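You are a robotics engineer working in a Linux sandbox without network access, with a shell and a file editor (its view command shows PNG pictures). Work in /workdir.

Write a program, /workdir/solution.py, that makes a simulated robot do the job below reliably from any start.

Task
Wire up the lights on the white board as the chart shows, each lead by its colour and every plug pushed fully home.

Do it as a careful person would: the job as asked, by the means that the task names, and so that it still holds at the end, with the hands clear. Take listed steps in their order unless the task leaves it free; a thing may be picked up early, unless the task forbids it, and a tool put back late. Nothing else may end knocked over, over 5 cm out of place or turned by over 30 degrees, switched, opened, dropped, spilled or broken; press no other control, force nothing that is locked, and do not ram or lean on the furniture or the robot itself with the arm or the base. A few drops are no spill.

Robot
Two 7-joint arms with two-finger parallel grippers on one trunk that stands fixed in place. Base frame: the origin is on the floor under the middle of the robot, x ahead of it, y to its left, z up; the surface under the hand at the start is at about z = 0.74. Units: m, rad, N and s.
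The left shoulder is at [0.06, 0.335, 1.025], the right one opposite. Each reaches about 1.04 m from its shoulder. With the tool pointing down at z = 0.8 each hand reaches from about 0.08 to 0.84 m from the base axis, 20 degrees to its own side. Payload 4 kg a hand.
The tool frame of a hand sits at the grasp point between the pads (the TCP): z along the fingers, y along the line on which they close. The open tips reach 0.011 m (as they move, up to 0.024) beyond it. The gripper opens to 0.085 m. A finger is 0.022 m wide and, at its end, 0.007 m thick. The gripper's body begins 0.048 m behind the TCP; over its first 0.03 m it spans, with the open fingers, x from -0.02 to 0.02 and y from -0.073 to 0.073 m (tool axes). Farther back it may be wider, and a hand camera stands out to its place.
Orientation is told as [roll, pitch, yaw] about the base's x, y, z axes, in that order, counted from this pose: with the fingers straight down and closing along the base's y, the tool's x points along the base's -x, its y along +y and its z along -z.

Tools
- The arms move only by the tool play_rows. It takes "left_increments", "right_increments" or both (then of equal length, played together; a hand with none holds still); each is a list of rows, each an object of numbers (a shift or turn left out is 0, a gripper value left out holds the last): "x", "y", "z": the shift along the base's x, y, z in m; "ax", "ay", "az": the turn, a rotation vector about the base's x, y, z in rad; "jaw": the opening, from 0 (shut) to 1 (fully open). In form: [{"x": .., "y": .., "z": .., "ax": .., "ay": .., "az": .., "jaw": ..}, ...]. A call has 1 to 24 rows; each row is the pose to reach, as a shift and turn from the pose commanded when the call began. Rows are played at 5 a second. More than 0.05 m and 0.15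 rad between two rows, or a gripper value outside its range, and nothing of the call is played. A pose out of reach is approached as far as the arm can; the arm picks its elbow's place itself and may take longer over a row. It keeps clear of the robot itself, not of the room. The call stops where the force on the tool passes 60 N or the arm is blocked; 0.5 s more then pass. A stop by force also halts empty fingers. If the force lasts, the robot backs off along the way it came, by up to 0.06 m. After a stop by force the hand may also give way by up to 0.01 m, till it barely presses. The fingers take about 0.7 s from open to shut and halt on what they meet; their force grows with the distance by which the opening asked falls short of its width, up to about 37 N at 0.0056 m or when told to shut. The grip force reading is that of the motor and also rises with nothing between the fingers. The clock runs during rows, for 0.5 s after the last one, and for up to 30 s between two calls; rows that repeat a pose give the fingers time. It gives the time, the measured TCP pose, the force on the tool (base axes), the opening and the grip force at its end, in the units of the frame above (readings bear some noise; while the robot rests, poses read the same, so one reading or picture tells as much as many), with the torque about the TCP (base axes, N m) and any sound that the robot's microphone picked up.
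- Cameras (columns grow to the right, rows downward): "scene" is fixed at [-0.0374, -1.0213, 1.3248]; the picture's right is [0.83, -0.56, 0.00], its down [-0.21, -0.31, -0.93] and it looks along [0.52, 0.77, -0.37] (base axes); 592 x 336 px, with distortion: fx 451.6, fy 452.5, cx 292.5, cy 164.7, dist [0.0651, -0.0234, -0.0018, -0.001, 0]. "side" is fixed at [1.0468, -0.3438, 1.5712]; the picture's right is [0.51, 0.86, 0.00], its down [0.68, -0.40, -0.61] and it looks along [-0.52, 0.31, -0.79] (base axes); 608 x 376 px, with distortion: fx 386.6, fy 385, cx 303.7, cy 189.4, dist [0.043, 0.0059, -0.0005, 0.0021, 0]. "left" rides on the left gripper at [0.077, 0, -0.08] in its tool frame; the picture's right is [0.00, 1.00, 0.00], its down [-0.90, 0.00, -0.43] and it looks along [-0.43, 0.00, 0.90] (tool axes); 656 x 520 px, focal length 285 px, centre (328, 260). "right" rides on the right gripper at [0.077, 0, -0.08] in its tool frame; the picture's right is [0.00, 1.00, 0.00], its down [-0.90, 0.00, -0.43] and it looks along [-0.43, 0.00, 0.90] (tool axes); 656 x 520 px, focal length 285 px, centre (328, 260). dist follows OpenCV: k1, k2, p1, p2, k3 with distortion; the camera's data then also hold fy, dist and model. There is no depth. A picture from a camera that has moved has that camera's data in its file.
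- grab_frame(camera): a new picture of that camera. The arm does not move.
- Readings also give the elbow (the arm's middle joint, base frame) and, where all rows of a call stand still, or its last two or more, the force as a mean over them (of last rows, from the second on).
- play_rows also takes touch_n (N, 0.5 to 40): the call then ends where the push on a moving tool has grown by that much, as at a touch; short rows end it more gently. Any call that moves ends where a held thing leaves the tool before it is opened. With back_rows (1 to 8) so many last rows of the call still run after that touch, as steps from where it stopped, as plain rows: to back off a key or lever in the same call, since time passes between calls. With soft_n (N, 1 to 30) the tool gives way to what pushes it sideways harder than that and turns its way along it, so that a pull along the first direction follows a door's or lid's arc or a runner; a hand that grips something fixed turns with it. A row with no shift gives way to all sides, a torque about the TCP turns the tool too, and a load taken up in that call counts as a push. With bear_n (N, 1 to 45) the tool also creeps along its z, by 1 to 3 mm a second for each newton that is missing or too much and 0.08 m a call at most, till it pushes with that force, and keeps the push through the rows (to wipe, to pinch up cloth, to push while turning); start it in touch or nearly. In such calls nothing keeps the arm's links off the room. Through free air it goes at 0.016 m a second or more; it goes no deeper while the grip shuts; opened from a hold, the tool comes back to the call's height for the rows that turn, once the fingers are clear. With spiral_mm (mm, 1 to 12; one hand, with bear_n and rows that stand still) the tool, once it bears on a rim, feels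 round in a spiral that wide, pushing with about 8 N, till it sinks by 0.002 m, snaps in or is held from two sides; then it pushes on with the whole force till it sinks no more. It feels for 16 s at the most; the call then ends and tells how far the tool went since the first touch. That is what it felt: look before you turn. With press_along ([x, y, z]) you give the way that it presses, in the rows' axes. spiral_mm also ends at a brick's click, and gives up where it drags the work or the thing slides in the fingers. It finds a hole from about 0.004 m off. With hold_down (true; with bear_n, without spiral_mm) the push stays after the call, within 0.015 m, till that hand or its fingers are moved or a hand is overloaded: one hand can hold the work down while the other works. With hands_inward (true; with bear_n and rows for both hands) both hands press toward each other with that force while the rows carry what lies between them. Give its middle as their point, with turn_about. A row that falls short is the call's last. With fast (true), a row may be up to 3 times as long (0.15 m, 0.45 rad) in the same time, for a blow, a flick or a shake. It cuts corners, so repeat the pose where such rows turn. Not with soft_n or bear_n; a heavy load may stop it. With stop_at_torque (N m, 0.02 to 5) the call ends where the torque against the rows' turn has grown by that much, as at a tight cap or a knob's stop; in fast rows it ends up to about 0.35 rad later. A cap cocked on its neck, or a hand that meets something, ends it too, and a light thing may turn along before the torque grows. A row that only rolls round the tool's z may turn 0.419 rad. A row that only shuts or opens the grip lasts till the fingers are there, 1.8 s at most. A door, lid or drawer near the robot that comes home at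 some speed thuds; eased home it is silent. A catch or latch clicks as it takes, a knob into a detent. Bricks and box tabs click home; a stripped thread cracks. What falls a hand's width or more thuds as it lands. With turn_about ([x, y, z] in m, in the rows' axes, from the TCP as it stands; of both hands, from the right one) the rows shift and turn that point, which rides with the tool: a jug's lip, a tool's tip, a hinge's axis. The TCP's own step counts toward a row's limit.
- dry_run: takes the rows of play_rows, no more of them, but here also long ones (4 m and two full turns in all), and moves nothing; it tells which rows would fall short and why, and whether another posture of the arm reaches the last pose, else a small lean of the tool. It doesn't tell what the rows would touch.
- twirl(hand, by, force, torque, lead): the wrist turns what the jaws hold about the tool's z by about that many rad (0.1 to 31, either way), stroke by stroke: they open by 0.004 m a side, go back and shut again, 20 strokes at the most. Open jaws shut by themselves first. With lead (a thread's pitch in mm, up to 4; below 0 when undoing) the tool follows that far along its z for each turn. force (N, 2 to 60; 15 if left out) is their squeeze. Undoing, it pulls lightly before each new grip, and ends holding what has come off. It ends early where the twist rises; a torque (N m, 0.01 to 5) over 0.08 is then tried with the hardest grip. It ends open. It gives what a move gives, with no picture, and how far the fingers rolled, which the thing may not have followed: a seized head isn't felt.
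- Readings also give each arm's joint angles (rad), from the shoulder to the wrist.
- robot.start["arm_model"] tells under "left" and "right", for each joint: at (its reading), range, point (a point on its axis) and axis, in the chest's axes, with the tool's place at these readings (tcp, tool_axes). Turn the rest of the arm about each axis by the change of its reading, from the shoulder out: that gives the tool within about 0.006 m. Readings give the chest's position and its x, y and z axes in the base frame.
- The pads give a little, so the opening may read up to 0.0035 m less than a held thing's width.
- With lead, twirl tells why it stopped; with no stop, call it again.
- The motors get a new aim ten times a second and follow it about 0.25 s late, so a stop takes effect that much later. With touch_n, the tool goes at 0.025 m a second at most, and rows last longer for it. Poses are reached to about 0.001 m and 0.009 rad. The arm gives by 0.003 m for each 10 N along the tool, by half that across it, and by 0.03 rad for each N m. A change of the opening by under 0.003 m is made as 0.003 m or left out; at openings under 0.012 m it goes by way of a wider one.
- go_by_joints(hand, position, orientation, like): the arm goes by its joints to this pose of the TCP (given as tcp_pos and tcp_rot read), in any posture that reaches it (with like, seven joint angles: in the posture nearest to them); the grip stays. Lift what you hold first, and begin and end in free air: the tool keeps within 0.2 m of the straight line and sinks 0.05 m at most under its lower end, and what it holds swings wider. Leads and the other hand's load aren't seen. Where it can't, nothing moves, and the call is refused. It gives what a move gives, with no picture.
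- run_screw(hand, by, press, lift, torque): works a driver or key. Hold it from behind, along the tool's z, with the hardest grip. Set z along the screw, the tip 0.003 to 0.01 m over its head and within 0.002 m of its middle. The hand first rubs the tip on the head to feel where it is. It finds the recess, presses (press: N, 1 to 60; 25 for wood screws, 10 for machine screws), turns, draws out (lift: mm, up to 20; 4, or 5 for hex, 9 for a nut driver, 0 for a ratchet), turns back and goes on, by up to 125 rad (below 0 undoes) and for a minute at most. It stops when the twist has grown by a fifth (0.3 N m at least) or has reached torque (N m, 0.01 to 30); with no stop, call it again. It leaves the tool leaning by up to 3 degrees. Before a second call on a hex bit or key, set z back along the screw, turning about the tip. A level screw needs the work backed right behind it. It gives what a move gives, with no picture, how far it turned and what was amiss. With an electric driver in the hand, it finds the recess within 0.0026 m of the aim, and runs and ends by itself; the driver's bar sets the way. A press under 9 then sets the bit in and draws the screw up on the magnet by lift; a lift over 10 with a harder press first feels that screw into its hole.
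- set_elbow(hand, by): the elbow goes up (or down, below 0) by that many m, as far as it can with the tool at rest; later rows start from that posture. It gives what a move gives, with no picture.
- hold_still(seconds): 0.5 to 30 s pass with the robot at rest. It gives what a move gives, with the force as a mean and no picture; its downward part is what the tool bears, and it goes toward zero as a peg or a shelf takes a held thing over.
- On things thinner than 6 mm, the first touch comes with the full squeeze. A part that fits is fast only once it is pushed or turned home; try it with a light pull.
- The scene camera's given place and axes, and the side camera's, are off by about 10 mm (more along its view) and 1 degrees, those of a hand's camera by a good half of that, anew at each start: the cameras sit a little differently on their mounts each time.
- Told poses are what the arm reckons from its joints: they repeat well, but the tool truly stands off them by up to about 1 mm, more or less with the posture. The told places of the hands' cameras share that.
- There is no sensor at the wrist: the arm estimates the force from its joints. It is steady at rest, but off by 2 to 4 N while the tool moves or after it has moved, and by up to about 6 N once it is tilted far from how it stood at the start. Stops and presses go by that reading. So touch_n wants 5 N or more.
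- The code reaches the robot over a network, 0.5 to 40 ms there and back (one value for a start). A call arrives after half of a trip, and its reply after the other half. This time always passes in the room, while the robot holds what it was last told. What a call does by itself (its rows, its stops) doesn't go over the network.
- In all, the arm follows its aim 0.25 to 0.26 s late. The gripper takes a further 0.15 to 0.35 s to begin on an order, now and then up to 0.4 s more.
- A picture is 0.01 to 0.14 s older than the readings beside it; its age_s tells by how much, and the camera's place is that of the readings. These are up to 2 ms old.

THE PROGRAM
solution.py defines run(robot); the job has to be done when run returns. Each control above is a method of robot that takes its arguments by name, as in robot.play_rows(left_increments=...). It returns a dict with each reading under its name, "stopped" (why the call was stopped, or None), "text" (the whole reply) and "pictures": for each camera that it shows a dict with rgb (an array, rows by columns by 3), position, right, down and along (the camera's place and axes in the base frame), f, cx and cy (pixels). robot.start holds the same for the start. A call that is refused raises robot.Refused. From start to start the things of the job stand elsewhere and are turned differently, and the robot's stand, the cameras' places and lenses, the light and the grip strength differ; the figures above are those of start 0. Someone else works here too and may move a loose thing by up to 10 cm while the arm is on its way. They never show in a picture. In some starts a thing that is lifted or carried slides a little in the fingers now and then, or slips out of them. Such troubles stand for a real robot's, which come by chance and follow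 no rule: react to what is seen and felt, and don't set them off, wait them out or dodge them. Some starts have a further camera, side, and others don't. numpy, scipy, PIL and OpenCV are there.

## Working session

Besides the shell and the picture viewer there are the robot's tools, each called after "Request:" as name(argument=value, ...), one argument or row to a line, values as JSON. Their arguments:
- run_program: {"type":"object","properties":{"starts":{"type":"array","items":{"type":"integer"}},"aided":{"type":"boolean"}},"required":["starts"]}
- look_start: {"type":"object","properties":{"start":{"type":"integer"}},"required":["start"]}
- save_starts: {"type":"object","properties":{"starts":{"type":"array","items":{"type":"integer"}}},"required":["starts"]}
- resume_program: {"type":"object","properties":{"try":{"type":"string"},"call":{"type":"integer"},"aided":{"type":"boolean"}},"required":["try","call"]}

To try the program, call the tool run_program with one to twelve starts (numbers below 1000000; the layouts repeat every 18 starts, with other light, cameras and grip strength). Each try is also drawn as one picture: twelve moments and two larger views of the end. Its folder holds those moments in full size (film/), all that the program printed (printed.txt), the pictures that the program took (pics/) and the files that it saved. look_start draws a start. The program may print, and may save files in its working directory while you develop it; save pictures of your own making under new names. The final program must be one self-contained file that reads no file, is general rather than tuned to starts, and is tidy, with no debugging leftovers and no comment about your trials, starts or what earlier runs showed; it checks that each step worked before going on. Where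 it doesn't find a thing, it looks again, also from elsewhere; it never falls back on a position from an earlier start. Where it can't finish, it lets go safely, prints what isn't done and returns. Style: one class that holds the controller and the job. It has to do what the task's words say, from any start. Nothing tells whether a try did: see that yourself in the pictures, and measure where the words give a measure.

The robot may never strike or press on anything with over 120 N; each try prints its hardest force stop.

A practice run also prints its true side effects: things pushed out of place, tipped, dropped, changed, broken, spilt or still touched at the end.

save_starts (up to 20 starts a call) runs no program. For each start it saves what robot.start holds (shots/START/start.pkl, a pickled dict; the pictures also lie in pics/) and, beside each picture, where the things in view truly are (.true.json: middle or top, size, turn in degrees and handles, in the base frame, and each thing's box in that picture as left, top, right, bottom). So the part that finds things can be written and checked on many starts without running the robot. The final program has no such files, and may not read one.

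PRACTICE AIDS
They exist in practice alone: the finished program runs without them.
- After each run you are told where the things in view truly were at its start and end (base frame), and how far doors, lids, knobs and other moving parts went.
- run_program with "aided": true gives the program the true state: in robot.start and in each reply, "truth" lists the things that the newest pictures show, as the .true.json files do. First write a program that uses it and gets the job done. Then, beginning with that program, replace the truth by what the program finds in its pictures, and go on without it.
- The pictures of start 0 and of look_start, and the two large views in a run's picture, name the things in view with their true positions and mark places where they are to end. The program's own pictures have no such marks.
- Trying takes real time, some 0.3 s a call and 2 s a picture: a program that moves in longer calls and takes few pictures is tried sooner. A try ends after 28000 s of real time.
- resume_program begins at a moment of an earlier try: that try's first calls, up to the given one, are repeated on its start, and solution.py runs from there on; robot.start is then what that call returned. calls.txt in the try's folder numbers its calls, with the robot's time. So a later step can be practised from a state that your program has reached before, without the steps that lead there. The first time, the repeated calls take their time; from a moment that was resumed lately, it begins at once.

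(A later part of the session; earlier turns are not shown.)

```bash
cd /workdir && cat core.py
```

```text
"""Wire up the lights on the white board as its chart shows.

Each hand's camera is calibrated on the sockets' holes. The leads are first laid out near the robot, the top
one first, so that no finished loop covers them. Then both hands carry each lead to its sockets and push its
plugs home. The table is mapped anew before every step, so whatever has moved or slipped is taken up again.
"""
from types import SimpleNamespace

import cv2
import numpy as np
from scipy.optimize import least_squares
from scipy.spatial.transform import Rotation

# The chart: each lead's left and right socket, as the robot sees them.
CHART = {"black": ("OUT", "IN"), "blue": ("A", "SINK"), "red": ("HOB", "B"), "yellow": ("C", "PANTRY")}
COLOURS = list(CHART)
COLOUR_OF = {name: colour for colour, names in CHART.items() for name in names}

# The board and its table. "Left" counts from socket B, "back" from the sockets' faces toward the robot.
SOCKETS = {"HOB": 0.319, "OUT": 0.179, "IN": 0.076, "A": 0.038, "B": 0.0, "C": -0.038,
           "SINK": -0.146, "PANTRY": -0.271}
BETWEEN_SOCKETS = (0.25, 0.128, -0.092, -0.208)
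BOARD_ENDS, TABLE_ENDS, TABLE_BACKS = (-0.39, 0.44), (-0.59, 0.63), (-0.08, 0.42)
TABLE_Z = 0.74
SOCKET_Z = TABLE_Z + 0.031
CARRY_Z = TABLE_Z + 0.075

# A plug, from the middle of its body: half its width, and where body, pin and sleeve end.
HALF, FRONT, PIN, SLEEVE = 0.006, 0.013, 0.0225, 0.023
LYING_Z = TABLE_Z + HALF
# How far apart a lead's plugs are laid, and how far back its loop reaches once it is plugged in.
SPAN, LOOP = 0.49, 0.25

# The robot: how far the tips lie beyond the TCP, the wrist behind a held plug, and the wrist's easy reach.
TIPS, WRIST, REACH = 0.024, 0.33, 0.705
JAW, OPENING = 0.085, 0.021
SIDE = {"left": 1, "right": -1}
SHOULDER = np.array([0.06, 0.335, 1.025])
POSTURE = [-0.3, 0.5, -0.9, 1.65, 0.45, 1.2, 2.0]
TOOL_DOWN = np.diag([-1.0, 1.0, -1.0])
CAMERA_AT = np.array([0.077, 0.0, -0.08])


class Wiring:
    def __init__(self, robot):
        self.robot = robot
        self.reading = robot.start
        self.yaw = {hand: robot.start[hand + "_tcp_rot"][2] for hand in SIDE}
        self.mount = {hand: np.zeros(6) for hand in SIDE}
        self.board = {}
        self.grip = {}
        self.parked = []
        self.seated = {}

    # ------------------------------------------------------------------ motion

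    def keep(self, reading):
        """Keep a reading, and count each hand's yaw on past half a turn."""
        self.reading = reading
        for hand in SIDE:
            self.yaw[hand] += self.wrap(reading[hand + "_tcp_rot"][2] - self.yaw[hand])
        return reading

    def play(self, rows, **options):
        return self.keep(self.robot.play_rows(**{hand + "_increments": r for hand, r in rows.items()}, **options))

    def pose(self, hand):
        """The measured pose as x, y, z, roll, pitch and yaw."""
        return np.r_[self.reading[hand + "_tcp_pos"], self.reading[hand + "_tcp_rot"][:2], self.yaw[hand]]

    @staticmethod
    def wrap(angle):
        return (angle + np.pi) % (2 * np.pi) - np.pi

    @staticmethod
    def turn(pose):
        return Rotation.from_euler("xyz", pose[3:])

    @staticmethod
    def aim(position, yaw, pitch=0.0, roll=0.0):
        """The pose of a hand that is pitched, then rolled about the level line along its yaw."""
        return np.r_[position, Rotation.from_euler("yx", [pitch, roll]).as_euler("xyz") + [0, 0, yaw]]

    def drawn_back(self, pose, distance):
        """A pose moved back along its fingers."""
        return pose + np.r_[self.turn(pose).apply([0.0, 0.0, distance]), 0, 0, 0]

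    def move(self, goals, step=0.04, width=None, **options):
        """Take the hands straight to their poses. Tells whether they went unstopped."""
        for _ in range(4):
            starts = {hand: self.pose(hand) for hand in goals}
            ways = {hand: goals[hand] - starts[hand] for hand in goals}
            count = int(np.ceil(max(max(np.linalg.norm(way[:3]) / step, np.linalg.norm(way[3:]) / 0.12, 1)
                                    for way in ways.values())))
            rows = {hand: [] for hand in goals}
            for hand, start in starts.items():
                for i in range(1, min(count, 22) + 1):
                    part = ways[hand] * i / count
                    turn = (self.turn(start + part) * self.turn(start).inv()).as_rotvec()
                    row = dict(zip(("x", "y", "z", "ax", "ay", "az"), map(float, np.r_[part[:3], turn])))
                    rows[hand].append(row if width is None else dict(row, jaw=width / JAW))
            if self.play(rows, **options)["stopped"]:
                return False
            if count <= 22:
                return True
        return False

    def shift(self, hand, way, count):
        """Move the hand's aim along a way, however far the hand lags behind it."""
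        return self.play({hand: [dict(zip("xyz", map(float, way * (i + 1) / count))) for i in range(count)]})

    def set_jaws(self, hands, width):
        self.play({hand: [{"jaw": width / JAW}] * 2 for hand in hands})

    def rise(self, hands):
        """Lift the hands over the height of the board and of all cords."""
        goals = {hand: self.pose(hand) for hand in hands if self.pose(hand)[2] < TABLE_Z + 0.11}
        for pose in goals.values():
            pose[2] = TABLE_Z + 0.115
        if goals:
            self.move(goals)

    def stand_back(self, hand):
        """Take an empty hand up and out to its own side."""
        self.rise([hand])
        side, (x, y) = SIDE[hand], self.pose(hand)[:2]
        self.move({hand: self.aim([np.clip(x, 0.4, 0.55), side * max(0.4, side * y), TABLE_Z + 0.2], side * 0.7)})

    def strain(self, hand, place, yaw, pitch=0.0, roll=0.0):
        """How far the wrist stands beyond its easy reach when the fingertips are at this place."""
        wrist = place + Rotation.from_euler("yxz", [pitch, roll, yaw]).apply([0.0, 0.0, WRIST])
        return max(np.linalg.norm(wrist - SHOULDER * [1, SIDE[hand], 1]) - REACH, 0.0)

    def lean(self, hand, place, yaw, pitch=None, shy=False):
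        """The least pitch and roll that bring a place within reach and, if shy, the knuckles off the board."""
        across = yaw - self.board[hand][2]
        overlap = 0.047 * abs(np.sin(across)) + 0.02 * abs(np.cos(across)) - self.off_board(hand, place)

        def cost(tilt):
            knuckle = max(overlap + 0.07 * np.sin(across) * tilt[1], 0.0) if shy else 0.0
            return np.hypot(*tilt) + 30 * (self.strain(hand, place, yaw, *tilt) + knuckle)

        pitches = np.arange(9) * -0.05 if pitch is None else [pitch]
        return min(((p, roll) for p in pitches for roll in np.arange(-7, 8) * 0.05), key=cost)

    @staticmethod
    def yaw_for(hand, heading):
        """The yaw, among those that the wrist allows, that comes nearest to a heading."""
        side = SIDE[hand]
        return side * np.clip((side * heading + 0.9) % (2 * np.pi) - 0.9, -0.45, 4.7)

    # ----------------------------------------------------------------- cameras

    def look(self, hand):
        """A new picture of a hand's camera once the arm is at rest, with the camera's told pose."""
        self.keep(self.robot.hold_still(seconds=0.5))
        picture = self.robot.grab_frame(camera=hand)["pictures"][hand]
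        pose = self.pose(hand)
        tool = self.turn(pose).as_matrix() @ TOOL_DOWN
        return SimpleNamespace(hand=hand, rgb=picture["rgb"].astype(np.float32), tcp=pose[:3], tool=tool,
                               told=pose[:3] + tool @ CAMERA_AT,
                               axes=np.column_stack([picture["right"], picture["down"], picture["along"]]),
                               f=picture["f"], centre=np.array([picture["cx"], picture["cy"]]))

    def camera(self, view, mount=None):
        """The place and axes of a view's camera, with its mounting error taken out."""
        mount = self.mount[view.hand] if mount is None else mount
        return view.told + view.axes @ mount[:3], view.axes @ Rotation.from_rotvec(mount[3:]).as_matrix()

    def project(self, view, points, mount=None):
        place, axes = self.camera(view, mount)
        seen = (np.asarray(points) - place) @ axes
        return view.centre + view.f * seen[..., :2] / np.maximum(seen[..., 2:], 1e-3)

    def on_level(self, view, pixels, z):
        """Where the rays through these pixels meet the level z."""
        place, axes = self.camera(view)
        flat = (np.asarray(pixels, float) - view.centre) / view.f
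        rays = flat @ axes[:, :2].T + axes[:, 2]
        return place + rays * (z - place[2]) / np.minimum(rays[..., 2:], -1e-3)

    @staticmethod
    def sample(image, pixels):
        pixels = pixels.astype(np.float32)
        return cv2.remap(image, pixels[..., 0], pixels[..., 1], cv2.INTER_LINEAR)

    def margin(self, view, pixels):
        """How many pixels lie between these and the picture's edge or the row of the fingertips."""
        tips = self.project(view, view.tcp + view.tool @ [0.014, 0.0, 0.026])[1]
        return np.minimum(pixels, np.array([view.rgb.shape[1] - 1, tips], np.float32) - pixels).min(axis=-1)

    # ------------------------------------------------------------------- board

    def at_board(self, hand, back, left, z, board=None):
        """The point that lies so far before the sockets' faces and so far left of socket B."""
        x, y, yaw = self.board[hand] if board is None else board
        return np.array([x - back * np.cos(yaw) - left * np.sin(yaw), y - back * np.sin(yaw) + left * np.cos(yaw), z])

    def from_board(self, hand, points):
        """How far points lie before the sockets' faces, and how far left of socket B."""
        x, y, yaw = self.board[hand]
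        dx, dy = points[..., 0] - x, points[..., 1] - y
        return -dx * np.cos(yaw) - dy * np.sin(yaw), dy * np.cos(yaw) - dx * np.sin(yaw)

    def off_board(self, hand, point):
        """How far a point lies outside the board and its clamps."""
        back, left = self.from_board(hand, point)
        return np.hypot(max(back, 0), max(BOARD_ENDS[0] - left, left - BOARD_ENDS[1], 0))

    def socket(self, hand, name, board=None):
        return self.at_board(hand, 0.0, SOCKETS[name], SOCKET_Z, board)

    @staticmethod
    def dark_dots(view):
        """Small dark spots that have a light ground all round, and how clear each is."""
        grey = cv2.GaussianBlur(view.rgb.mean(axis=2), (0, 0), 0.8)
        ring = np.zeros((11, 15), np.uint8)
        cv2.ellipse(ring, (7, 5), (6, 4), 0, 0, 360, 1)
        ground = cv2.erode(grey, ring)
        clear = (ground - grey) / (ground + 20)
        rows, columns = np.nonzero((clear > 0.2) & (clear >= cv2.dilate(clear, np.ones((5, 5)))))
        best = np.argsort(-clear[rows, columns])[:60]
        return np.column_stack([columns, rows])[best], clear[rows, columns][best]

    def match_board(self, view):
        """The sockets' row among the dark dots of a view: the board's pose and each socket's pixel."""
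        pixels, clear = self.dark_dots(view)
        dots = self.on_level(view, pixels, SOCKET_Z)[:, :2]
        names = [name for name in SOCKETS if name != "OUT"]  # The driver's hole has a dark ground.
        lefts = np.array([SOCKETS[name] for name in names])
        best, found = 0.0, None
        for one, other in ((p, q) for p in dots for q in dots if p[1] - q[1] > 0.1):
            length = np.linalg.norm(one - other)
            if abs(one[0] - other[0]) > 0.5 * length:
                continue
            for i, j in zip(*np.nonzero(np.abs((lefts[:, None] - lefts) / length - 1) < 0.07)):
                along = (one - other) / (lefts[i] - lefts[j])
                row = one + np.outer(lefts - lefts[i], along)
                gaps = np.linalg.norm(row[:, None] - dots, axis=2)
                nearest, hit = gaps.argmin(axis=1), gaps.min(axis=1) < 0.004
                score = clear[nearest][hit].sum()
                if hit.sum() >= 5 and score > best:
                    best = score
                    found = (np.r_[one - lefts[i] * along, np.arctan2(-along[0], along[1])],
                             {name: pixels[k] for name, k, ok in zip(names, nearest, hit) if ok})
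        return found

    def find_hole(self, view, name, reach):
        """The pixel of a socket's hole, searched on its face within reach of where it should be."""
        cell = 0.00025
        ahead, left, up = self.level_axes(self.board[view.hand][2]).T
        middle = self.socket(view.hand, name)
        sight = middle - self.camera(view)[0]
        if sight @ ahead < 0.35 * np.linalg.norm(sight):
            return None
        offsets = np.arange(-round(reach / cell) - 20, round(reach / cell) + 21) * cell
        pixels = self.project(view, middle + offsets[None, :, None] * left + offsets[:, None, None] * up)
        radius = np.hypot(*np.mgrid[-20:21, -20:21]) * cell
        light = (radius > 0.003) & (radius < 0.004) if name == "OUT" else radius > 0.003
        pattern = cv2.GaussianBlur(light.astype(np.float32), (0, 0), 1.6)
        fit = cv2.matchTemplate(self.sample(view.rgb.mean(axis=2), pixels), pattern, cv2.TM_CCOEFF_NORMED)
        row, column = np.unravel_index(fit.argmax(), fit.shape)
        if (fit[row, column] < 0.8 or min(row, column) == 0 or max(row, column) == len(fit) - 1
                or self.margin(view, pixels[row:row + 41, column:column + 41]).min() < 1):
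            return None
        weight = np.maximum(fit - fit[row, column] + 0.05, 0)
        return (pixels[20:-20, 20:-20] * weight[..., None]).sum(axis=(0, 1)) / weight.sum()

    def adjust(self, hand, sightings):
        """Fit the camera's mounting error and the board's pose to the holes seen. Gives the misfit."""
        def misfit(values):
            mount, board, drifts = values[:6], values[6:9], values[9:].reshape(-1, 3)
            errors = [mount[:3] / 0.005, mount[3:] / 0.01, drifts.ravel() / 0.0004]
            for (view, holes, spread), drift in zip(sightings, drifts):
                points = [self.socket(hand, name, board) + drift for name in holes]
                errors.append((self.project(view, points, mount) - list(holes.values())).ravel() / spread)
            return np.concatenate(errors)

        guess = np.r_[self.mount[hand], self.board[hand], np.zeros(3 * len(sightings))]
        fit = least_squares(misfit, guess, x_scale=0.001, loss="soft_l1", f_scale=2.0)
        self.mount[hand], self.board[hand] = fit.x[:6], fit.x[6:9]
        return np.sqrt(np.mean(fit.fun ** 2))

    def find_board(self, hand):
        """Find the board, then look at its holes from near by to calibrate the hand's camera."""
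        side = SIDE[hand]
        for x, y in ((0.52, 0.12), (0.46, 0.12), (0.6, 0.12), (0.52, 0.0), (0.52, 0.25), (0.4, 0.05)):
            self.mount[hand] = np.zeros(6)
            self.move({hand: self.aim([x, side * y, TABLE_Z + 0.19], 0.0, -0.45)})
            view = self.look(hand)
< truncated lines 292-492 >
...and, plug.heading)
        pitch, roll = self.lean(hand, plug.place, yaw, pitch, shy=True)
        tips = max(0.0015 + 0.011 * np.sin(abs(pitch)) + 0.015 * np.sin(abs(roll)), 0.0 if deep else 0.005)
        pose = self.aim(plug.place - behind * self.level_axes(plug.heading)[:, 0], yaw, pitch, roll)
        pose = self.drawn_back(pose, TIPS + (tips - HALF) / (np.cos(pitch) * np.cos(roll)))
        if not all(self.move({hand: self.drawn_back(pose, height)}, width=OPENING) for height in (0.04, 0.018)):
            return False
        self.move({hand: pose}, step=0.0025, touch_n=8)
        if np.linalg.norm(self.pose(hand)[:3] - pose[:3]) > 0.005:
            return False
        self.set_jaws([hand], 0.0)
        pose = self.pose(hand)
        self.grip[hand] = SimpleNamespace(pitch=pitch, offset=self.turn(pose).inv().apply(plug.place - pose[:3]) * [1, 0, 1])
        self.robot.note("grip", hand, plug.colour, self.grip[hand].offset, round(pitch, 2), round(roll, 2), deep, self.reading[hand + "_width"])
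        return self.holds_plug(hand)

    def release(self, hands):
        """Open the fingers a little, draw them straight back and rise."""
        self.set_jaws(hands, OPENING)
        for hand in hands:
            self.grip.pop(hand, None)
        self.move({hand: self.drawn_back(self.pose(hand), 0.025) for hand in hands})
        self.rise(hands)

    def take(self, hand, plug, pitch):
        """Look at the plug that the hand stands over, and grip it. Tells whether it is held."""
        for attempt in range(3):
            view = self.look_at_leads(hand)
            seen = self.find_plug(view, plug.colour, plug.place, 0.025)
            self.robot.note("near", hand, seen.colour, round(seen.score, 2), seen.place, round(seen.heading, 2), seen.place - plug.place)
            if seen.score < 0.5 or self.off_board(hand, seen.place) < 0.012:
                return False
            if np.linalg.norm(seen.place - plug.place) < 0.012 and abs(self.wrap(seen.heading - plug.heading)) < 0.5:
                deep = self.is_bare(view, seen) != (attempt == 1)
                if self.close_on(hand, seen, pitch, 0.008 if attempt == 2 else 0.003, deep):
                    return True
                self.release([hand])
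            plug = seen
            self.move({hand: self.over(hand, plug)})
        return False

    def pick(self, plugs, pitches):
        """Grip each hand's plug and lift them together. Tells whether all were gripped."""
        self.move({hand: self.over(hand, plug) for hand, plug in plugs.items()}, width=OPENING)
        if not all(self.take(hand, plug, pitches[hand]) for hand, plug in plugs.items()):
            if self.grip:
                self.release(list(self.grip))
            return False
        self.carry(lambda hand: self.pose(hand) + [0, 0, CARRY_Z - self.held_place(hand)[2], 0, 0, 0], 0.02)
        return True

    def carry(self, goal, step=0.03, hands=SIDE):
        """Take each hand that holds a plug to its goal. One whose plug slips out stands back."""
        while moving := [hand for hand in hands if hand in self.grip]:
            arrived = self.move({hand: goal(hand) for hand in moving}, step)
            lost = [hand for hand in self.grip if not self.holds_plug(hand)]
            for hand in lost:
                self.robot.note("LOST", hand, self.reading[hand + "_width"], self.reading["stopped"])
                self.release([hand])
                self.stand_back(hand)
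            if arrived or not lost:
                return

    def lay(self, places, headings):
        """Put the held plugs down, each at its place and with its heading."""
        def goal(hand):
            roll = self.lean(hand, places[hand], headings[hand], self.grip[hand].pitch)[1]
            return self.holding(hand, np.r_[places[hand][:2], z], headings[hand], roll)

        for z, step in ((CARRY_Z, 0.03), (LYING_Z + 0.012, 0.02), (LYING_Z + 0.001, 0.004)):
            self.carry(goal, step, places)
        if hands := [hand for hand in places if hand in self.grip]:
            self.release(hands)

    def put_down(self, hand):
        """Put a held plug down near by; before the board, between the cords that come out of it."""
        back, left = self.from_board(hand, self.held_place(hand))
        if back < 0.04:
            self.carry(lambda _: self.pose(hand) - np.r_[0.03 * self.level_axes(self.board[hand][2])[:, 0], 0, 0, 0],
                       0.01, [hand])
        if back < 0.12:
            back, left = 0.07, min(BETWEEN_SOCKETS, key=lambda gap: abs(gap - left))
        self.carry(lambda _: self.pose(hand) + [0, 0, CARRY_Z - self.held_place(hand)[2], 0, 0, 0], 0.02, [hand])
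        self.lay({hand: self.at_board(hand, back, left, LYING_Z)}, {hand: self.yaw[hand]})

    # ---------------------------------------------------------------- plugging

    def socket_pitch(self, hand, name):
        """The pitch at which a hand has to hold a plug to reach this socket."""
        return self.lean(hand, self.socket(hand, name), self.board[hand][2])[0]

    def before(self, hand, name, back, z, left=None):
        """The hand's pose that holds its plug's middle so far before a socket, pointing at the board."""
        yaw = self.board[hand][2]
        roll = self.lean(hand, self.socket(hand, name), yaw, self.grip[hand].pitch)[1]
        return self.holding(hand, self.at_board(hand, back, SOCKETS[name] if left is None else left, z), yaw, roll)

    def gap(self, hand):
        """How far the held plug's body stands off the sockets' faces."""
        return self.from_board(hand, self.held_place(hand))[0] - FRONT

    def push_home(self, hand):
        """Push the held plug on in steps, then take the push off. Tells whether it went home."""
        ahead = self.level_axes(self.board[hand][2])[:, 0]
        start, idle = self.gap(hand), np.array(self.reading[hand + "_contact_force"])
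        pushed, snapped = 0.0, False
        for way in (start,) + (0.004,) * 6:
            reply = self.shift(hand, ahead * way, max(round(way / 0.003), 2))
            pushed += way
            force = (idle - reply[hand + "_contact_force"]) @ ahead
            snapped |= "snap" in reply.get("heard", "")
            self.robot.note("push", hand, round(self.gap(hand), 4), round(force, 1), reply.get("heard", ""), reply["stopped"] or "")
            on_rim = self.gap(hand) > 0.0075
            if reply["stopped"] or not self.holds_plug(hand) or force > (18 if snapped or on_rim else 32):
                break
        gap = self.gap(hand)
        self.shift(hand, -ahead * max(pushed - (start - gap) - 0.001, 0.0), 2)
        return snapped or gap < 0.002

    def plug_at(self, hand, name):
        """Look down at a socket: the plug in it with the gap that it leaves, or None."""
        yaw = self.board[hand][2]
        place = self.at_board(hand, 0.01, SOCKETS[name], CARRY_Z + 0.015)
        self.move({hand: self.drawn_back(self.aim(place, yaw, *self.lean(hand, place, yaw)), TIPS)})
        # On the black driver only the rear of a black plug stands out.
        plug = self.match_plug(self.look_at_leads(hand), COLOUR_OF[name],
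                               self.at_board(hand, FRONT + 0.003, SOCKETS[name], SOCKET_Z),
                               yaw + np.radians([-4, 0, 4]), 0.01, 0.0004, -0.002 if name == "OUT" else np.inf)
        back, left = self.from_board(hand, plug.place)
        plug.gap = back - FRONT
        plug.place, plug.heading = self.at_board(hand, back, SOCKETS[name], SOCKET_Z), yaw
        self.robot.note("seat", name, round(plug.score, 2), round(plug.gap, 4), round(left - SOCKETS[name], 4))
        return plug if plug.score > 0.5 and abs(left - SOCKETS[name]) < 0.004 and plug.gap < 0.011 else None

    def check_socket(self, hand, name):
        """Note whether a socket holds its plug, and push that again if it stands out."""
        plug = self.plug_at(hand, name)
        for _ in range(2):
            if plug and plug.gap > 0.003:
                if self.close_on(hand, plug, self.socket_pitch(hand, name), 0.005):
                    self.push_home(hand)
                self.release([hand])
                plug = self.plug_at(hand, name)
        self.seated.pop(name, None)
        if plug:
            self.seated[name] = plug.gap

    def check_board(self):
        """Look at every socket, each with the hand that serves it."""
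        for index, hand in enumerate(SIDE):
            self.stand_back(list(SIDE)[1 - index])
            for name in sorted((names[index] for names in CHART.values()), key=SOCKETS.get):
                self.check_socket(hand, name)
            self.stand_back(hand)

    def plug_in(self, hand, name):
        """Push the held plug into a socket and let go; put it down for a new grip if it will not go in."""
        for back, z in ((0.05, CARRY_Z), (0.036, SOCKET_Z + 0.004), (PIN + 0.005, SOCKET_Z)):
            self.carry(lambda _: self.before(hand, name, back, z), 0.02, [hand])
            if hand not in self.grip:
                return
            if np.linalg.norm(self.held_place(hand) - self.at_board(hand, back, SOCKETS[name], z)) > 0.004:
                self.robot.note("SHORT", hand, name, self.held_place(hand) - self.at_board(hand, back, SOCKETS[name], z))
                return self.put_down(hand)
        if not self.push_home(hand):
            return self.put_down(hand)
        self.release([hand])
        self.check_socket(hand, name)

    # --------------------------------------------------------------------- job

    def park(self, lead):
        """Lay a lead out straight near the robot, beyond the reach of the others' loops."""
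        if self.pick(dict(zip(SIDE, lead.plugs)), dict.fromkeys(SIDE, 0.0)):
            x, y = self.board["left"][:2]
            back = min(TABLE_BACKS[1] - 0.06, x - 0.295) - 0.035 * (len(self.parked) % len(CHART))
            self.lay({hand: self.at_board(hand, back, side * SPAN / 2 - y, LYING_Z) for hand, side in SIDE.items()},
                     {hand: side * 1.3 for hand, side in SIDE.items()})
            self.parked.append(lead.colour)

    def wire(self, plugs, names):
        """Take each hand's plug to its socket; the hand that reaches farther across plugs in first."""
        if not self.pick(plugs, {hand: self.socket_pitch(hand, names[hand]) for hand in plugs}):
            return
        order = sorted(plugs, key=lambda hand: SIDE[hand] * (SOCKETS[names[hand]] - 0.02))
        lefts = {hand: SOCKETS[names[hand]] for hand in order}
        for hand in order[1:]:
            lefts[hand] = lefts[order[0]] + SIDE[hand] * max(abs(lefts[hand] - lefts[order[0]]), 0.25)
        self.carry(lambda hand: self.before(hand, names[hand], 0.07, CARRY_Z, lefts[hand]))
        for hand in order:
            self.plug_in(hand, names[hand])
            self.stand_back(hand)

    def wire_one_end(self, lead):
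        """Plug in one end of a lead, with the hand that reaches the plug and its socket best."""
        def cost(choice):
            hand, plug, name = choice
            yaw = self.yaw_for(hand, plug.heading)
            return (20 * self.strain(hand, plug.place, yaw, *self.lean(hand, plug.place, yaw))
                    + 3 * self.strain(hand, self.socket(hand, name), 0.0)
                    + abs(self.wrap(yaw - plug.heading)) + 0.05 * abs(yaw))

        free = [name for name in CHART[lead.colour] if name not in self.seated]
        if len(free) > len(lead.plugs) and np.sin(lead.plugs[0].heading) < 0:
            free.reverse()
        hand, plug, name = min(((hand, *end) for hand in SIDE for end in zip(lead.plugs, free)), key=cost)
        self.stand_back(next(other for other in SIDE if other != hand))
        self.wire({hand: plug}, {hand: name})

    def is_spread(self, lead):
        """Whether a lead lies with its plugs far apart and pointing outward, ready for both hands."""
        return (np.ptp([plug.place[1] for plug in lead.plugs]) > 0.28
                and all(-0.2 < side * plug.heading < 2.8 for side, plug in zip(SIDE.values(), lead.plugs)))

    def is_handy(self, lead):
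        """Whether the hands can grip a lead's plugs squarely where they lie, pitched as the sockets need."""
        return all(abs(self.lean(hand, plug.place, plug.heading, self.socket_pitch(hand, name), shy=True)[1]) < 0.12
                   for hand, plug, name in zip(SIDE, lead.plugs, CHART[lead.colour]))

    def next_step(self, leads):
        """Clear the leads away from the board, the top one first; then wire them, the nearest first."""
        near = [lead for lead in leads.values()
                if lead.back < LOOP and self.is_spread(lead) and self.parked.count(lead.colour) < 2]
        if near and not self.seated:
            lead = min(near, key=lambda each: (each.pieces, -each.back))
            if len(near) > 1 or not self.is_handy(lead):
                return self.park(lead)
        lead = min(leads.values(), key=lambda each: (len(each.plugs), each.back > LOOP, each.pieces > 1, each.back))
        if self.is_spread(lead):
            self.wire(dict(zip(SIDE, lead.plugs)), dict(zip(SIDE, CHART[lead.colour])))
        else:
            self.wire_one_end(lead)

    def get_ready(self):
        """Bring each arm into the posture whose wrist can turn outward, and calibrate its camera."""
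        for hand, side in SIDE.items():
            pose = self.aim([0.45, side * 0.33, TABLE_Z + 0.27], side * 0.6)
            try:
                self.keep(self.robot.go_by_joints(hand=hand, position=pose[:3].tolist(),
                                                  orientation=pose[3:].tolist(), like=POSTURE))
            except self.robot.Refused:
                self.move({hand: pose})
            self.yaw[hand] = self.wrap(self.yaw[hand])
        for hand in SIDE:
            self.find_board(hand)
            self.stand_back(hand)

    def wire_all(self):
        self.get_ready()
        idle = 0
        for _ in range(24):
            leads = self.survey()
            if leads:
                self.next_step(leads)
            if not leads or len(self.seated) == len(SOCKETS):
                self.check_board()
                idle += not leads
            if len(self.seated) == len(SOCKETS) or idle == 2:
                return

    def let_go(self):
        """Put down whatever is held and take both hands clear."""
        for hand in list(self.grip):
            if hand in self.grip:
                self.put_down(hand)
        for hand in SIDE:
            self.stand_back(hand)

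    def work(self):
        for stage in (self.wire_all, self.let_go):
            try:
                stage()
            except (RuntimeError, self.robot.Refused) as trouble:
                print("Stopped:", trouble)
        undone = [f"the {COLOUR_OF[name]} plug in {name}" for name in SOCKETS if self.seated.get(name, 1) > 0.003]
        print("Not home: " + ", ".join(undone) + "." if undone else "All plugs are home.")


def run(robot):
    Wiring(robot).work()
```

```bash
cd /workdir && cat devtail.py t_all.py; ls; cat an.py
```

```text
import pickle as _pickle, time as _time, traceback as _tb
class Rec:
    def __init__(s, robot):
        s.r = robot; s.start = robot.start; s.Refused = robot.Refused; s.log = []; s.nf = open('notes.txt', 'w')
    def __getattr__(s, name):
        def f(**k):
            try:
                o = getattr(s.r, name)(**k)
            except s.Refused as e:
                s.log.append((name, k, {'refused': str(e)})); raise
            q = dict(o)
            if o.get('pictures'):
                q['pictures'] = {c: dict(p, rgb=cv2.imencode('.jpg' if False else '.png', p['rgb'])[1].tobytes()) for c, p in o['pictures'].items()}
            if name != 'grab_frame': q.pop('truth', None)
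            s.log.append((name, k, q)); return o
        return f
    def note(s, *a):
        s.nf.write('[%d] ' % len(s.log) + ' '.join(str(x) for x in a) + '\n'); s.nf.flush()
    def dump(s):
        _pickle.dump((s.start, s.log), open('rec.pkl', 'wb'))
def run(robot):
    np.set_printoptions(precision=4, suppress=True, linewidth=200)
    r = Rec(robot)
    try:
        trial(r)
    except Exception:
        print(_tb.format_exc()[-600:])
    finally:
        r.dump()

def trial(r):
    Wiring(r).work()
an.py
an2.py
ba0.py
bk.py
col0.py
core.py
core_v1.py
core_v2.py
d1.py
d2.py
d3.py
d4.py
d5.py
devtail.py
ev.py
mont.py
pics
rp.py
runs
shots
showlog.py
solution.py
start0
sv.py
t_all.py
t_cal.py
tab.py
v
import sys,glob,re
from rp import *
from scipy.spatial.transform import Rotation as R
def notes(d): return [(int(l[1:l.index(']')]),l[l.index(']')+2:].rstrip()) for l in open(d+'/notes.txt') if l.startswith('[')]
def inhand(d):
    "plug place in hand frame at each picture taken while gripping"
    st,L=load(d); rd=st; out=[]; cur={}
    for i,(n,k,o) in enumerate(L):
        if 'left_tcp_pos' in o:
            rd=o
            for h in list(cur):
                if not 0.009<o[h+'_width']<0.015: out.append(cur.pop(h))
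        if n=='grab_frame' and k['camera'] in('left','right') and o.get('truth'):
            h=k['camera']
            if 0.009<rd[h+'_width']<0.015:
                P=[np.array(t['centre'])-rd[h+'_tcp_pos'] for t in o['truth'] if t['name'].endswith('plug')]
                if not P: continue
                p=min(P,key=np.linalg.norm); q=R.from_euler('xyz',rd[h+'_tcp_rot']).inv().apply(p)*1000
                cur.setdefault(h,[]).append((i,h,q,rd[h+'_width']))
    return out+list(cur.values())
if __name__=='__main__':
  for d in sorted(glob.glob('runs/%s_start*'%sys.argv[1]),key=lambda x:int(x.split('start')[1])):
    N=notes(d); print('==',d,len([1 for i,t in N if t.startswith('SURVEY')]),'surveys')
    for i,t in N:
        f=t.split()
        if f[0] in('LOST',): print('  ',i,t)
        if f[0]=='near':
            v=np.array([float(x) for x in re.findall(r'[-\d.]+',t[t.rindex('['):])])
            if float(f[3])<0.7 or np.linalg.norm(v)>0.004: print('  ',i,t)
        if f[0]=='grip' and not 0.0115<float(f[-1])<0.0125: print('  ',i,t[:24],f[-4][:5],f[-3][:5],f[-2:])
        if f[0]=='seat' and (float(f[2])<0.6 or abs(float(f[3]))>0.0012): print('  ',i,t)
        if f[0]=='push' and (float(f[2])>0.0072 or float(f[3])>28 or len(f)>5): print('  ',i,t)
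    for g in inhand(d):
        Q=np.array([x[2] for x in g])
        if np.ptp(Q,axis=0).max()>2.0: print('   slide',g[0][0],g[0][1],' '.join('(%.1f %.1f %.1f)'%tuple(q) for q in Q))
    st,L=load(d)
    for i,(n,k,o) in enumerate(L):
        if o.get('stopped') or o.get('heard','snap')!='snap' or 'refused' in o: print('   call',i,n,o.get('stopped'),o.get('heard'),o.get('refused'))
```

```bash
cd /workdir && sed -n 288,496p core.py
```

```text
            self.mount[hand] = np.zeros(6)
            self.move({hand: self.aim([x, side * y, TABLE_Z + 0.19], 0.0, -0.45)})
            view = self.look(hand)
            found = self.match_board(view)
            if not found:
                continue
            self.board[hand], holes = found
            sightings = [(view, holes, 0.7)]
            error = self.adjust(hand, sightings)
            for back, left, height, yaw, pitch, reach in (
                    (0.03, 0.03, 0.13, 0.0, -0.45, 0.012), (0.0, 0.0, 0.095, 0.0, -0.6, 0.01),
                    (0.0, 0.12, 0.09, 0.0, -0.15, 0.008), (0.045, 0.04, 0.095, 0.6, -0.2, 0.015),
                    (0.085, 0.08, 0.095, 1.5, 0.0, 0.008), (0.0, 0.22, 0.095, 0.0, -0.3, 0.005)):
                place = self.at_board(hand, back, side * left + 0.02, TABLE_Z + height)
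                self.move({hand: self.aim(place, self.board[hand][2] + side * yaw, pitch)})
                view = self.look(hand)
                holes = {name: self.find_hole(view, name, reach) for name in SOCKETS}
                holes = {name: pixel for name, pixel in holes.items() if pixel is not None}
                if holes:
                    sightings.append((view, holes, 0.2))
                    error = self.adjust(hand, sightings)
            self.rise([hand])
            self.robot.note("cal", hand, self.board[hand], self.mount[hand], len(sightings), sum(len(s[1]) for s in sightings), round(error, 2))
            if len(sightings) >= 6 and sum(len(holes) for _, holes, _ in sightings) >= 20 and error < 2:
                return
        raise RuntimeError("the board's sockets were not found")

    # ------------------------------------------------------------------- leads

    def look_at_leads(self, hand):
        """A view with each pixel's share of each lead's colour, judged against the table's wood."""
        view = self.look(hand)
        light = np.log(cv2.GaussianBlur(view.rgb, (0, 0), 0.7) + 8)
        grid = np.stack(np.meshgrid(np.arange(4, light.shape[1], 6), np.arange(4, light.shape[0], 6)), axis=-1)
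        back, left = self.from_board(hand, self.on_level(view, grid, TABLE_Z))
        wood = grid[(self.margin(view, grid) > 0) & (back > 0.015) & (back < TABLE_BACKS[1])
                    & (left > TABLE_ENDS[0]) & (left < TABLE_ENDS[1])]
        wood = wood if len(wood) > 50 else grid.reshape(-1, 2)
        light -= np.median(light[wood[:, 1], wood[:, 0]], axis=0)
        reddish, bluish = light[..., 0] - light[..., 1], light[..., 2] - light[..., 1]
        cold, dark = bluish - reddish, -light.mean(axis=2)

        def ramp(value, low, high):
            return np.clip((value - low) / (high - low), 0, 1)

        share = {"red": ramp(reddish, 0.17, 0.6), "blue": ramp(cold, 0.5, 0.85)}
        share["yellow"] = ramp(-bluish, 0.2, 0.7) * (1 - share["red"])
        share["black"] = (np.minimum(ramp(dark + 2 * cold, 0.55, 1.0), ramp(dark, 0.2, 0.42))
                          * (1 - cv2.dilate(share["blue"], np.ones((5, 5)))) * (1 - share["red"]))
        view.leads = np.dstack([share[colour] for colour in COLOURS])
        return view

    @staticmethod
    def level_axes(heading):
        """The axes ahead, to the left and up of a thing with this heading, as columns."""
        return Rotation.from_euler("z", heading).as_matrix()

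    @staticmethod
    def level_grid(middle, cell, half):
        offsets = np.arange(-half, half + 1) * cell
        return middle + np.dstack([*np.meshgrid(offsets, offsets), np.zeros((len(offsets),) * 2)])

    @staticmethod
    def plug_parts():
        """Points whose hulls are a plug's rounded body, its sleeve and the start of its cord."""
        corners = np.array([(x, y, z) for x in (-1, 1) for y in (-1, 1) for z in (-1, 1)])
        body = np.vstack([corners * ([FRONT, HALF, HALF] - np.array(cut))
                          for cut in ((0, 0.0015, 0.0015), (0.0015, 0, 0.0015), (0.0015, 0.0015, 0), [0.0007] * 3)])
        angles = np.arange(12) * np.pi / 6

        def ring(x, radius):
            return np.column_stack([np.full(12, x), radius * np.cos(angles), radius * np.sin(angles)])

        return (body, np.vstack([ring(-FRONT, 0.0042), ring(-SLEEVE, 0.003)]),
                np.vstack([ring(-SLEEVE, 0.003), ring(-SLEEVE - 0.01, 0.006)]))

    def outlines(self, view, place, heading, cell, half):
        """The parts of a plug as the view shows them, drawn on the plug's level round its place."""
        drawn = []
        for part in self.plug_parts():
            points = self.on_level(view, self.project(view, place + part @ self.level_axes(heading).T), place[2])
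            hull = cv2.convexHull(np.round(((points - place)[:, :2] / cell + half) * 16).astype(np.int32))
            drawn.append(cv2.fillConvexPoly(np.zeros((2 * half + 1,) * 2, np.uint8), hull, 1, shift=4))
        return drawn

    def match_plug(self, view, colour, place, headings, reach, cell, upto=np.inf):
        """The plug outline that fits best within reach of a place; only its part behind upto counts."""
        half = round(0.032 / cell)
        grid = self.level_grid(place, cell, half + round(reach / cell))
        shares = self.sample(view.leads, self.project(view, grid))
        own = shares[..., COLOURS.index(colour)]
        own = np.minimum(own + 0.45 * (shares.sum(axis=2) - own), 1)
        border = cv2.getStructuringElement(cv2.MORPH_ELLIPSE, (2 * round(0.003 / cell) + 1,) * 2)
        best = None
        for heading in headings:
            body, sleeve, cord = self.outlines(view, place, heading, cell, half)
            counts = self.level_grid(np.zeros(3), cell, half) @ self.level_axes(heading)[:, 0] < upto
            inside = (body | sleeve) & counts
            around = cv2.dilate(body | sleeve, border) & (1 - (body | sleeve | cord)) & counts
            pattern = (inside / inside.sum() - around / around.sum()).astype(np.float32)
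            _, score, _, (column, row) = cv2.minMaxLoc(cv2.matchTemplate(own, pattern, cv2.TM_CCORR))
            if best is None or score > best.score:
                best = SimpleNamespace(colour=colour, score=score, place=grid[row + half, column + half].copy(),
                                       heading=self.wrap(heading))
        return best

    def find_plug(self, view, colour, place, reach):
        """The plug of this colour that lies within reach of a place, whatever its heading."""
        plug = self.match_plug(view, colour, place, np.arange(24) * np.pi / 12, reach, 0.001)
        turns = np.radians(np.arange(-10, 11, 2))
        return max((self.match_plug(view, colour, plug.place, plug.heading + flip + turns, 0.004, 0.0004)
                    for flip in (0, np.pi)), key=lambda found: found.score)

    def map_table(self, views):
        """The colours on the table in millimetre cells, and which view sees each cell best."""
        backs, lefts = np.arange(*TABLE_BACKS, 0.001), np.arange(*TABLE_ENDS, 0.001)
        size = (len(lefts), len(backs))
        table = SimpleNamespace(backs=backs, lefts=lefts, leads=np.zeros(size[::-1] + (len(COLOURS),), np.float32),
                                source=np.zeros(size[::-1], np.uint8))
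        best = np.zeros(size[::-1], np.float32)
        best[np.ix_(backs < 0.005, (lefts > BOARD_ENDS[0]) & (lefts < BOARD_ENDS[1]))] = np.inf
        cells = [(column, row) for column in (0, size[0] - 1) for row in (0, size[1] - 1)]
        for index, view in enumerate(views):
            corners = [self.at_board(view.hand, backs[row], lefts[column], TABLE_Z + 0.003) for column, row in cells]
            warp = cv2.getPerspectiveTransform(np.float32(self.project(view, corners)), np.float32(cells))
            pixels = np.mgrid[:view.rgb.shape[1], :view.rgb.shape[0]].T.astype(np.float32)
            flat = (pixels - view.centre.astype(np.float32)) / view.f
            steep = -(flat @ view.axes[2, :2] + view.axes[2, 2]) / np.sqrt((flat ** 2).sum(axis=2) + 1)
            worth = cv2.warpPerspective(np.float32(steep * np.clip(self.margin(view, pixels) / 45, 0, 1)), warp, size)
            better = worth > best
            best[better], table.source[better] = worth[better], index
            table.leads[better] = cv2.warpPerspective(view.leads, warp, size)[better]
        return table

    def find_leads(self, views):
        """Each lead's loose plugs from left to right, and into how many pieces the others cut its cord."""
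        table, leads = self.map_table(views), {}
        for index, colour in enumerate(COLOURS):
            share = table.leads[..., index]
            thick = cv2.GaussianBlur(share, (0, 0), 4)
            peaks = np.argwhere((thick > 0.55) & (thick >= cv2.dilate(thick, np.ones((21, 21)))))
            found = [self.find_plug(views[table.source[i, j]], colour,
                                    self.at_board("left", table.backs[i], table.lefts[j], LYING_Z), 0.01)
                     for i, j in peaks[np.argsort(-thick[tuple(peaks.T)])][:6]]
            plugs = []
            for plug in sorted(found, key=lambda p: -p.score):
                tip = plug.place + PIN * self.level_axes(plug.heading)[:, 0]
                if (plug.score > 0.5 and self.off_board("left", tip) > 0
                        and all(np.linalg.norm(plug.place - other.place) > 0.012 for other in plugs)):
                    plugs.append(plug)
            plugs = plugs[:len(set(CHART[colour]) - set(self.seated))]
            stats = cv2.connectedComponentsWithStats(cv2.dilate((share > 0.4).astype(np.uint8), np.ones((2, 2))))[2]
            if plugs:
                leads[colour] = SimpleNamespace(
                    colour=colour, plugs=sorted(plugs, key=lambda p: -p.place[1]),
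                    pieces=int((stats[1:, cv2.CC_STAT_AREA] > 120).sum()),
                    back=min(self.from_board("left", plug.place)[0] for plug in plugs))
        return leads

    def survey(self):
        """Look the table over from four places, and from others as long as a loose plug is missing."""
        for left, height, backs in ((0.23, 0.24, (0.1, 0.28)), (0.33, 0.2, (0.05, 0.22)), (0.15, 0.3, (0.12, 0.24))):
            views = []
            for back in backs:
                self.move({hand: self.aim(self.at_board(hand, back, side * left + 0.02, TABLE_Z + height), 0.0, -0.05)
                           for hand, side in SIDE.items()})
                views += [self.look_at_leads(hand) for hand in SIDE]
            leads = self.find_leads(views)
            self.robot.note("SURVEY", {c: (l.pieces, [round(p.score, 2) for p in l.plugs]) for c, l in leads.items()}, self.parked, list(self.seated))
            if sum(len(lead.plugs) for lead in leads.values()) + len(self.seated) == len(SOCKETS):
                break
        return leads

    def is_bare(self, view, plug):
        """Whether the strips beside a plug, where the fingers come down, are free of cords."""
        along, across = np.meshgrid(np.arange(-0.015, 0.01, 0.001), np.arange(0.0095, 0.019, 0.001))
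        strips = np.concatenate([np.dstack([along, sign * across, np.full_like(along, -0.003)]) for sign in (1, -1)])
        shares = self.sample(view.leads, self.project(view, plug.place + strips @ self.level_axes(plug.heading).T))
        return (shares.max(axis=2) > 0.7).sum() < 12

    # ---------------------------------------------------------------- handling

    def holds_plug(self, hand):
        return -0.0015 < self.reading[hand + "_width"] - 2 * HALF < 0.0022

    def held_place(self, hand):
        pose = self.pose(hand)
        return pose[:3] + self.turn(pose).apply(self.grip[hand].offset)

    def holding(self, hand, place, yaw, roll):
        """The hand's pose that brings its plug level to this place."""
        pose = self.aim(place, yaw, self.grip[hand].pitch, roll)
        pose[:3] -= self.turn(pose).apply(self.grip[hand].offset)
        return pose

    def over(self, hand, plug):
        """The pose from which the hand's camera has a near view of a lying plug."""
        yaw = self.yaw_for(hand, plug.heading)
        place = np.r_[plug.place[:2], CARRY_Z] + 0.02 * self.level_axes(yaw)[:, 0]
        return self.drawn_back(self.aim(place, yaw, *self.lean(hand, place, yaw)), 0.03)

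    def close_on(self, hand, plug, pitch, behind=0.003, deep=True):
        """Lower the fingers beside a plug and shut them; a shallow grip passes over flat cords."""
        yaw = self.yaw_for(hand, plug.heading)
        pitch, roll = self.lean(hand, plug.place, yaw, pitch, shy=True)
        tips = max(0.0015 + 0.011 * np.sin(abs(pitch)) + 0.015 * np.sin(abs(roll)), 0.0 if deep else 0.005)
        pose = self.aim(plug.place - behind * self.level_axes(plug.heading)[:, 0], yaw, pitch, roll)
        pose = self.drawn_back(pose, TIPS + (tips - HALF) / (np.cos(pitch) * np.cos(roll)))
        if not all(self.move({hand: self.drawn_back(pose, height)}, width=OPENING) for height in (0.04, 0.018)):
```

```bash
cd /workdir && cat core.py devtail.py t_all.py > solution.py && cat rp.py d3.py mont.py sv.py
```

```text
import pickle,cv2,numpy as np,importlib,sys
from mont import mont
np.set_printoptions(precision=4,suppress=True,linewidth=200)
def load(d):
    start,log=pickle.load(open(d+'/rec.pkl','rb'))
    return start,log
def dec(o):
    o=dict(o)
    if o.get('pictures'):
        o['pictures']={c:dict(p,rgb=cv2.imdecode(np.frombuffer(p['rgb'],np.uint8),1)) for c,p in o['pictures'].items()}
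    return o
class Replay:
    class Refused(Exception): pass
    def __init__(s,d):
        s.start,s.all=load(d); s.i=0; s.log=[]; s.notes=[]; s.quiet=False
    def note(s,*a):
        if not s.quiet: print('[%d]'%s.i,*a)
    def __getattr__(s,name):
        def f(**k):
            if s.i>=len(s.all): raise EOFError('end of record')
            n,kk,o=s.all[s.i]
            if n!=name: raise EOFError('diverged at %d: %s vs %s'%(s.i,name,n))
            s.i+=1; s.log.append(s.all[s.i-1])
            if 'refused' in o: raise s.Refused(o['refused'])
            return dec(o)
        return f
def views(d,w=None):
    "all views of a record: (call index, view, truth)"
    import core
    r=Replay(d); w=w or core.Wiring(r); w.robot=r; w.reading=r.start; out=[]
    for i,(n,k,o) in enumerate(r.all):
        if n=='grab_frame':
            if k['camera'] in('left','right'):
                r.i=i; v=w.look(k['camera']); v.reading=w.reading; out.append((i,v,o.get('truth')))
        elif 'left_tcp_pos' in o:
            w.reading=o
            for h in w.yaw: w.yaw[h]+=w.wrap(o[h+'_tcp_rot'][2]-w.yaw[h])
    return w,out
def bgr(v): return np.ascontiguousarray(v.rgb[...,::-1].astype(np.uint8))
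from rp import *
st,L=load(sys.argv[1]); a,b=int(sys.argv[2]),int(sys.argv[3])
for i,(n,k,o) in enumerate(L):
    if not a<=i<b: continue
    if n=='grab_frame': print(i,'pic',k['camera']); continue
    if 'left_tcp_pos' not in o: print(i,n,str(o.get('text',o))[:150]); continue
    hs=[h for h in('left','right') if h+'_increments' in k or k.get('hand')==h]
    ex={x:v for x,v in o.items() if not x.startswith(('left','right','chest','text','truth','pic','clock','stopped'))}
    for h in hs: print(i,h[0],len(k.get(h+'_increments',[])),o[h+'_tcp_pos'],o[h+'_tcp_rot'],o[h+'_width'],o[h+'_contact_force'],o[h+'_joint angles'] if len(sys.argv)>4 else '',{x:v for x,v in k.items() if 'incr' not in x} or '',o['stopped'] or '',ex or '',o['clock'])
import cv2,numpy as np,sys
def mont(files,out,cols=3,crop=None,scale=1.0):
    ims=[]
    for f in files:
        im=cv2.imread(f) if isinstance(f,str) else f
        if crop: im=im[crop[1]:crop[3],crop[0]:crop[2]]
        if scale!=1: im=cv2.resize(im,None,fx=scale,fy=scale,interpolation=cv2.INTER_CUBIC if scale>1 else cv2.INTER_AREA)
        im=im.copy()
        if isinstance(f,str): cv2.putText(im,f.split('/')[-1][:-4],(4,16),0,0.55,(0,0,255),2)
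        ims.append(im)
    H=max(i.shape[0] for i in ims);W=max(i.shape[1] for i in ims)
    ims=[cv2.copyMakeBorder(i,0,H-i.shape[0],0,W-i.shape[1],0) for i in ims]
    cols=min(cols,len(ims))
    while len(ims)%cols: ims.append(np.zeros_like(ims[0]))
    cv2.imwrite(out,np.vstack([np.hstack(ims[i:i+cols]) for i in range(0,len(ims),cols)]))
if __name__=='__main__':
    import argparse
    a=argparse.ArgumentParser();a.add_argument('f',nargs='+');a.add_argument('-o',default='v/m.png');a.add_argument('-c',type=int,default=3);a.add_argument('-s',type=float,default=1);a.add_argument('-r',type=int,nargs=4)
    a=a.parse_args(); mont(a.f,a.o,a.c,a.r,a.s)
from an import *
import core
def setup(d):
    r=Replay(d); r.quiet=True; w=core.Wiring(r); w.get_ready(); return r,w
def view_at(r,w,i):
    j=i
    while 'left_tcp_pos' not in r.all[j][2]: j-=1
    w.reading=r.all[j][2]
    for h in w.yaw: w.yaw[h]=w.reading[h+'_tcp_rot'][2]
    r.i=i-1; return w.look_at_leads(r.all[i][1]['camera'])
def draw(w,v,place,heading,im,o,sc,col=(0,255,0)):
    for part in w.plug_parts()[:2]:
        p=(w.project(v,place+part@w.plug_axes(heading).T)+0.5-o)*sc-0.5
        cv2.polylines(im,[cv2.convexHull(np.round(p).astype(np.int32))],True,col,1)
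def crop(w,v,place,heading,half=50,sc=3):
    o=np.round(w.project(v,place)).astype(int)-half
    im=cv2.resize(cv2.copyMakeBorder(bgr(v),200,200,200,200,0)[o[1]+200:o[1]+200+2*half,o[0]+200:o[0]+200+2*half],None,fx=sc,fy=sc,interpolation=cv2.INTER_CUBIC)
    draw(w,v,place,heading,im,o,sc); return im
if __name__=='__main__':
  ims=[]
  for d in sys.argv[1:]:
    r,w=setup(d)
    for i,t in notes(d):
        f=t.split()
        if f[0]=='seat':
            v=view_at(r,w,i-1); im=crop(w,v,w.at_board(v.hand,0.013,core.SOCKETS[f[1]],core.SOCKET_Z),0,37)
            cv2.putText(im,f[1]+' '+f[3],(3,14),0,0.5,(0,0,255),1); ims.append(im)
  mont(ims,'v/m.png',8)
```

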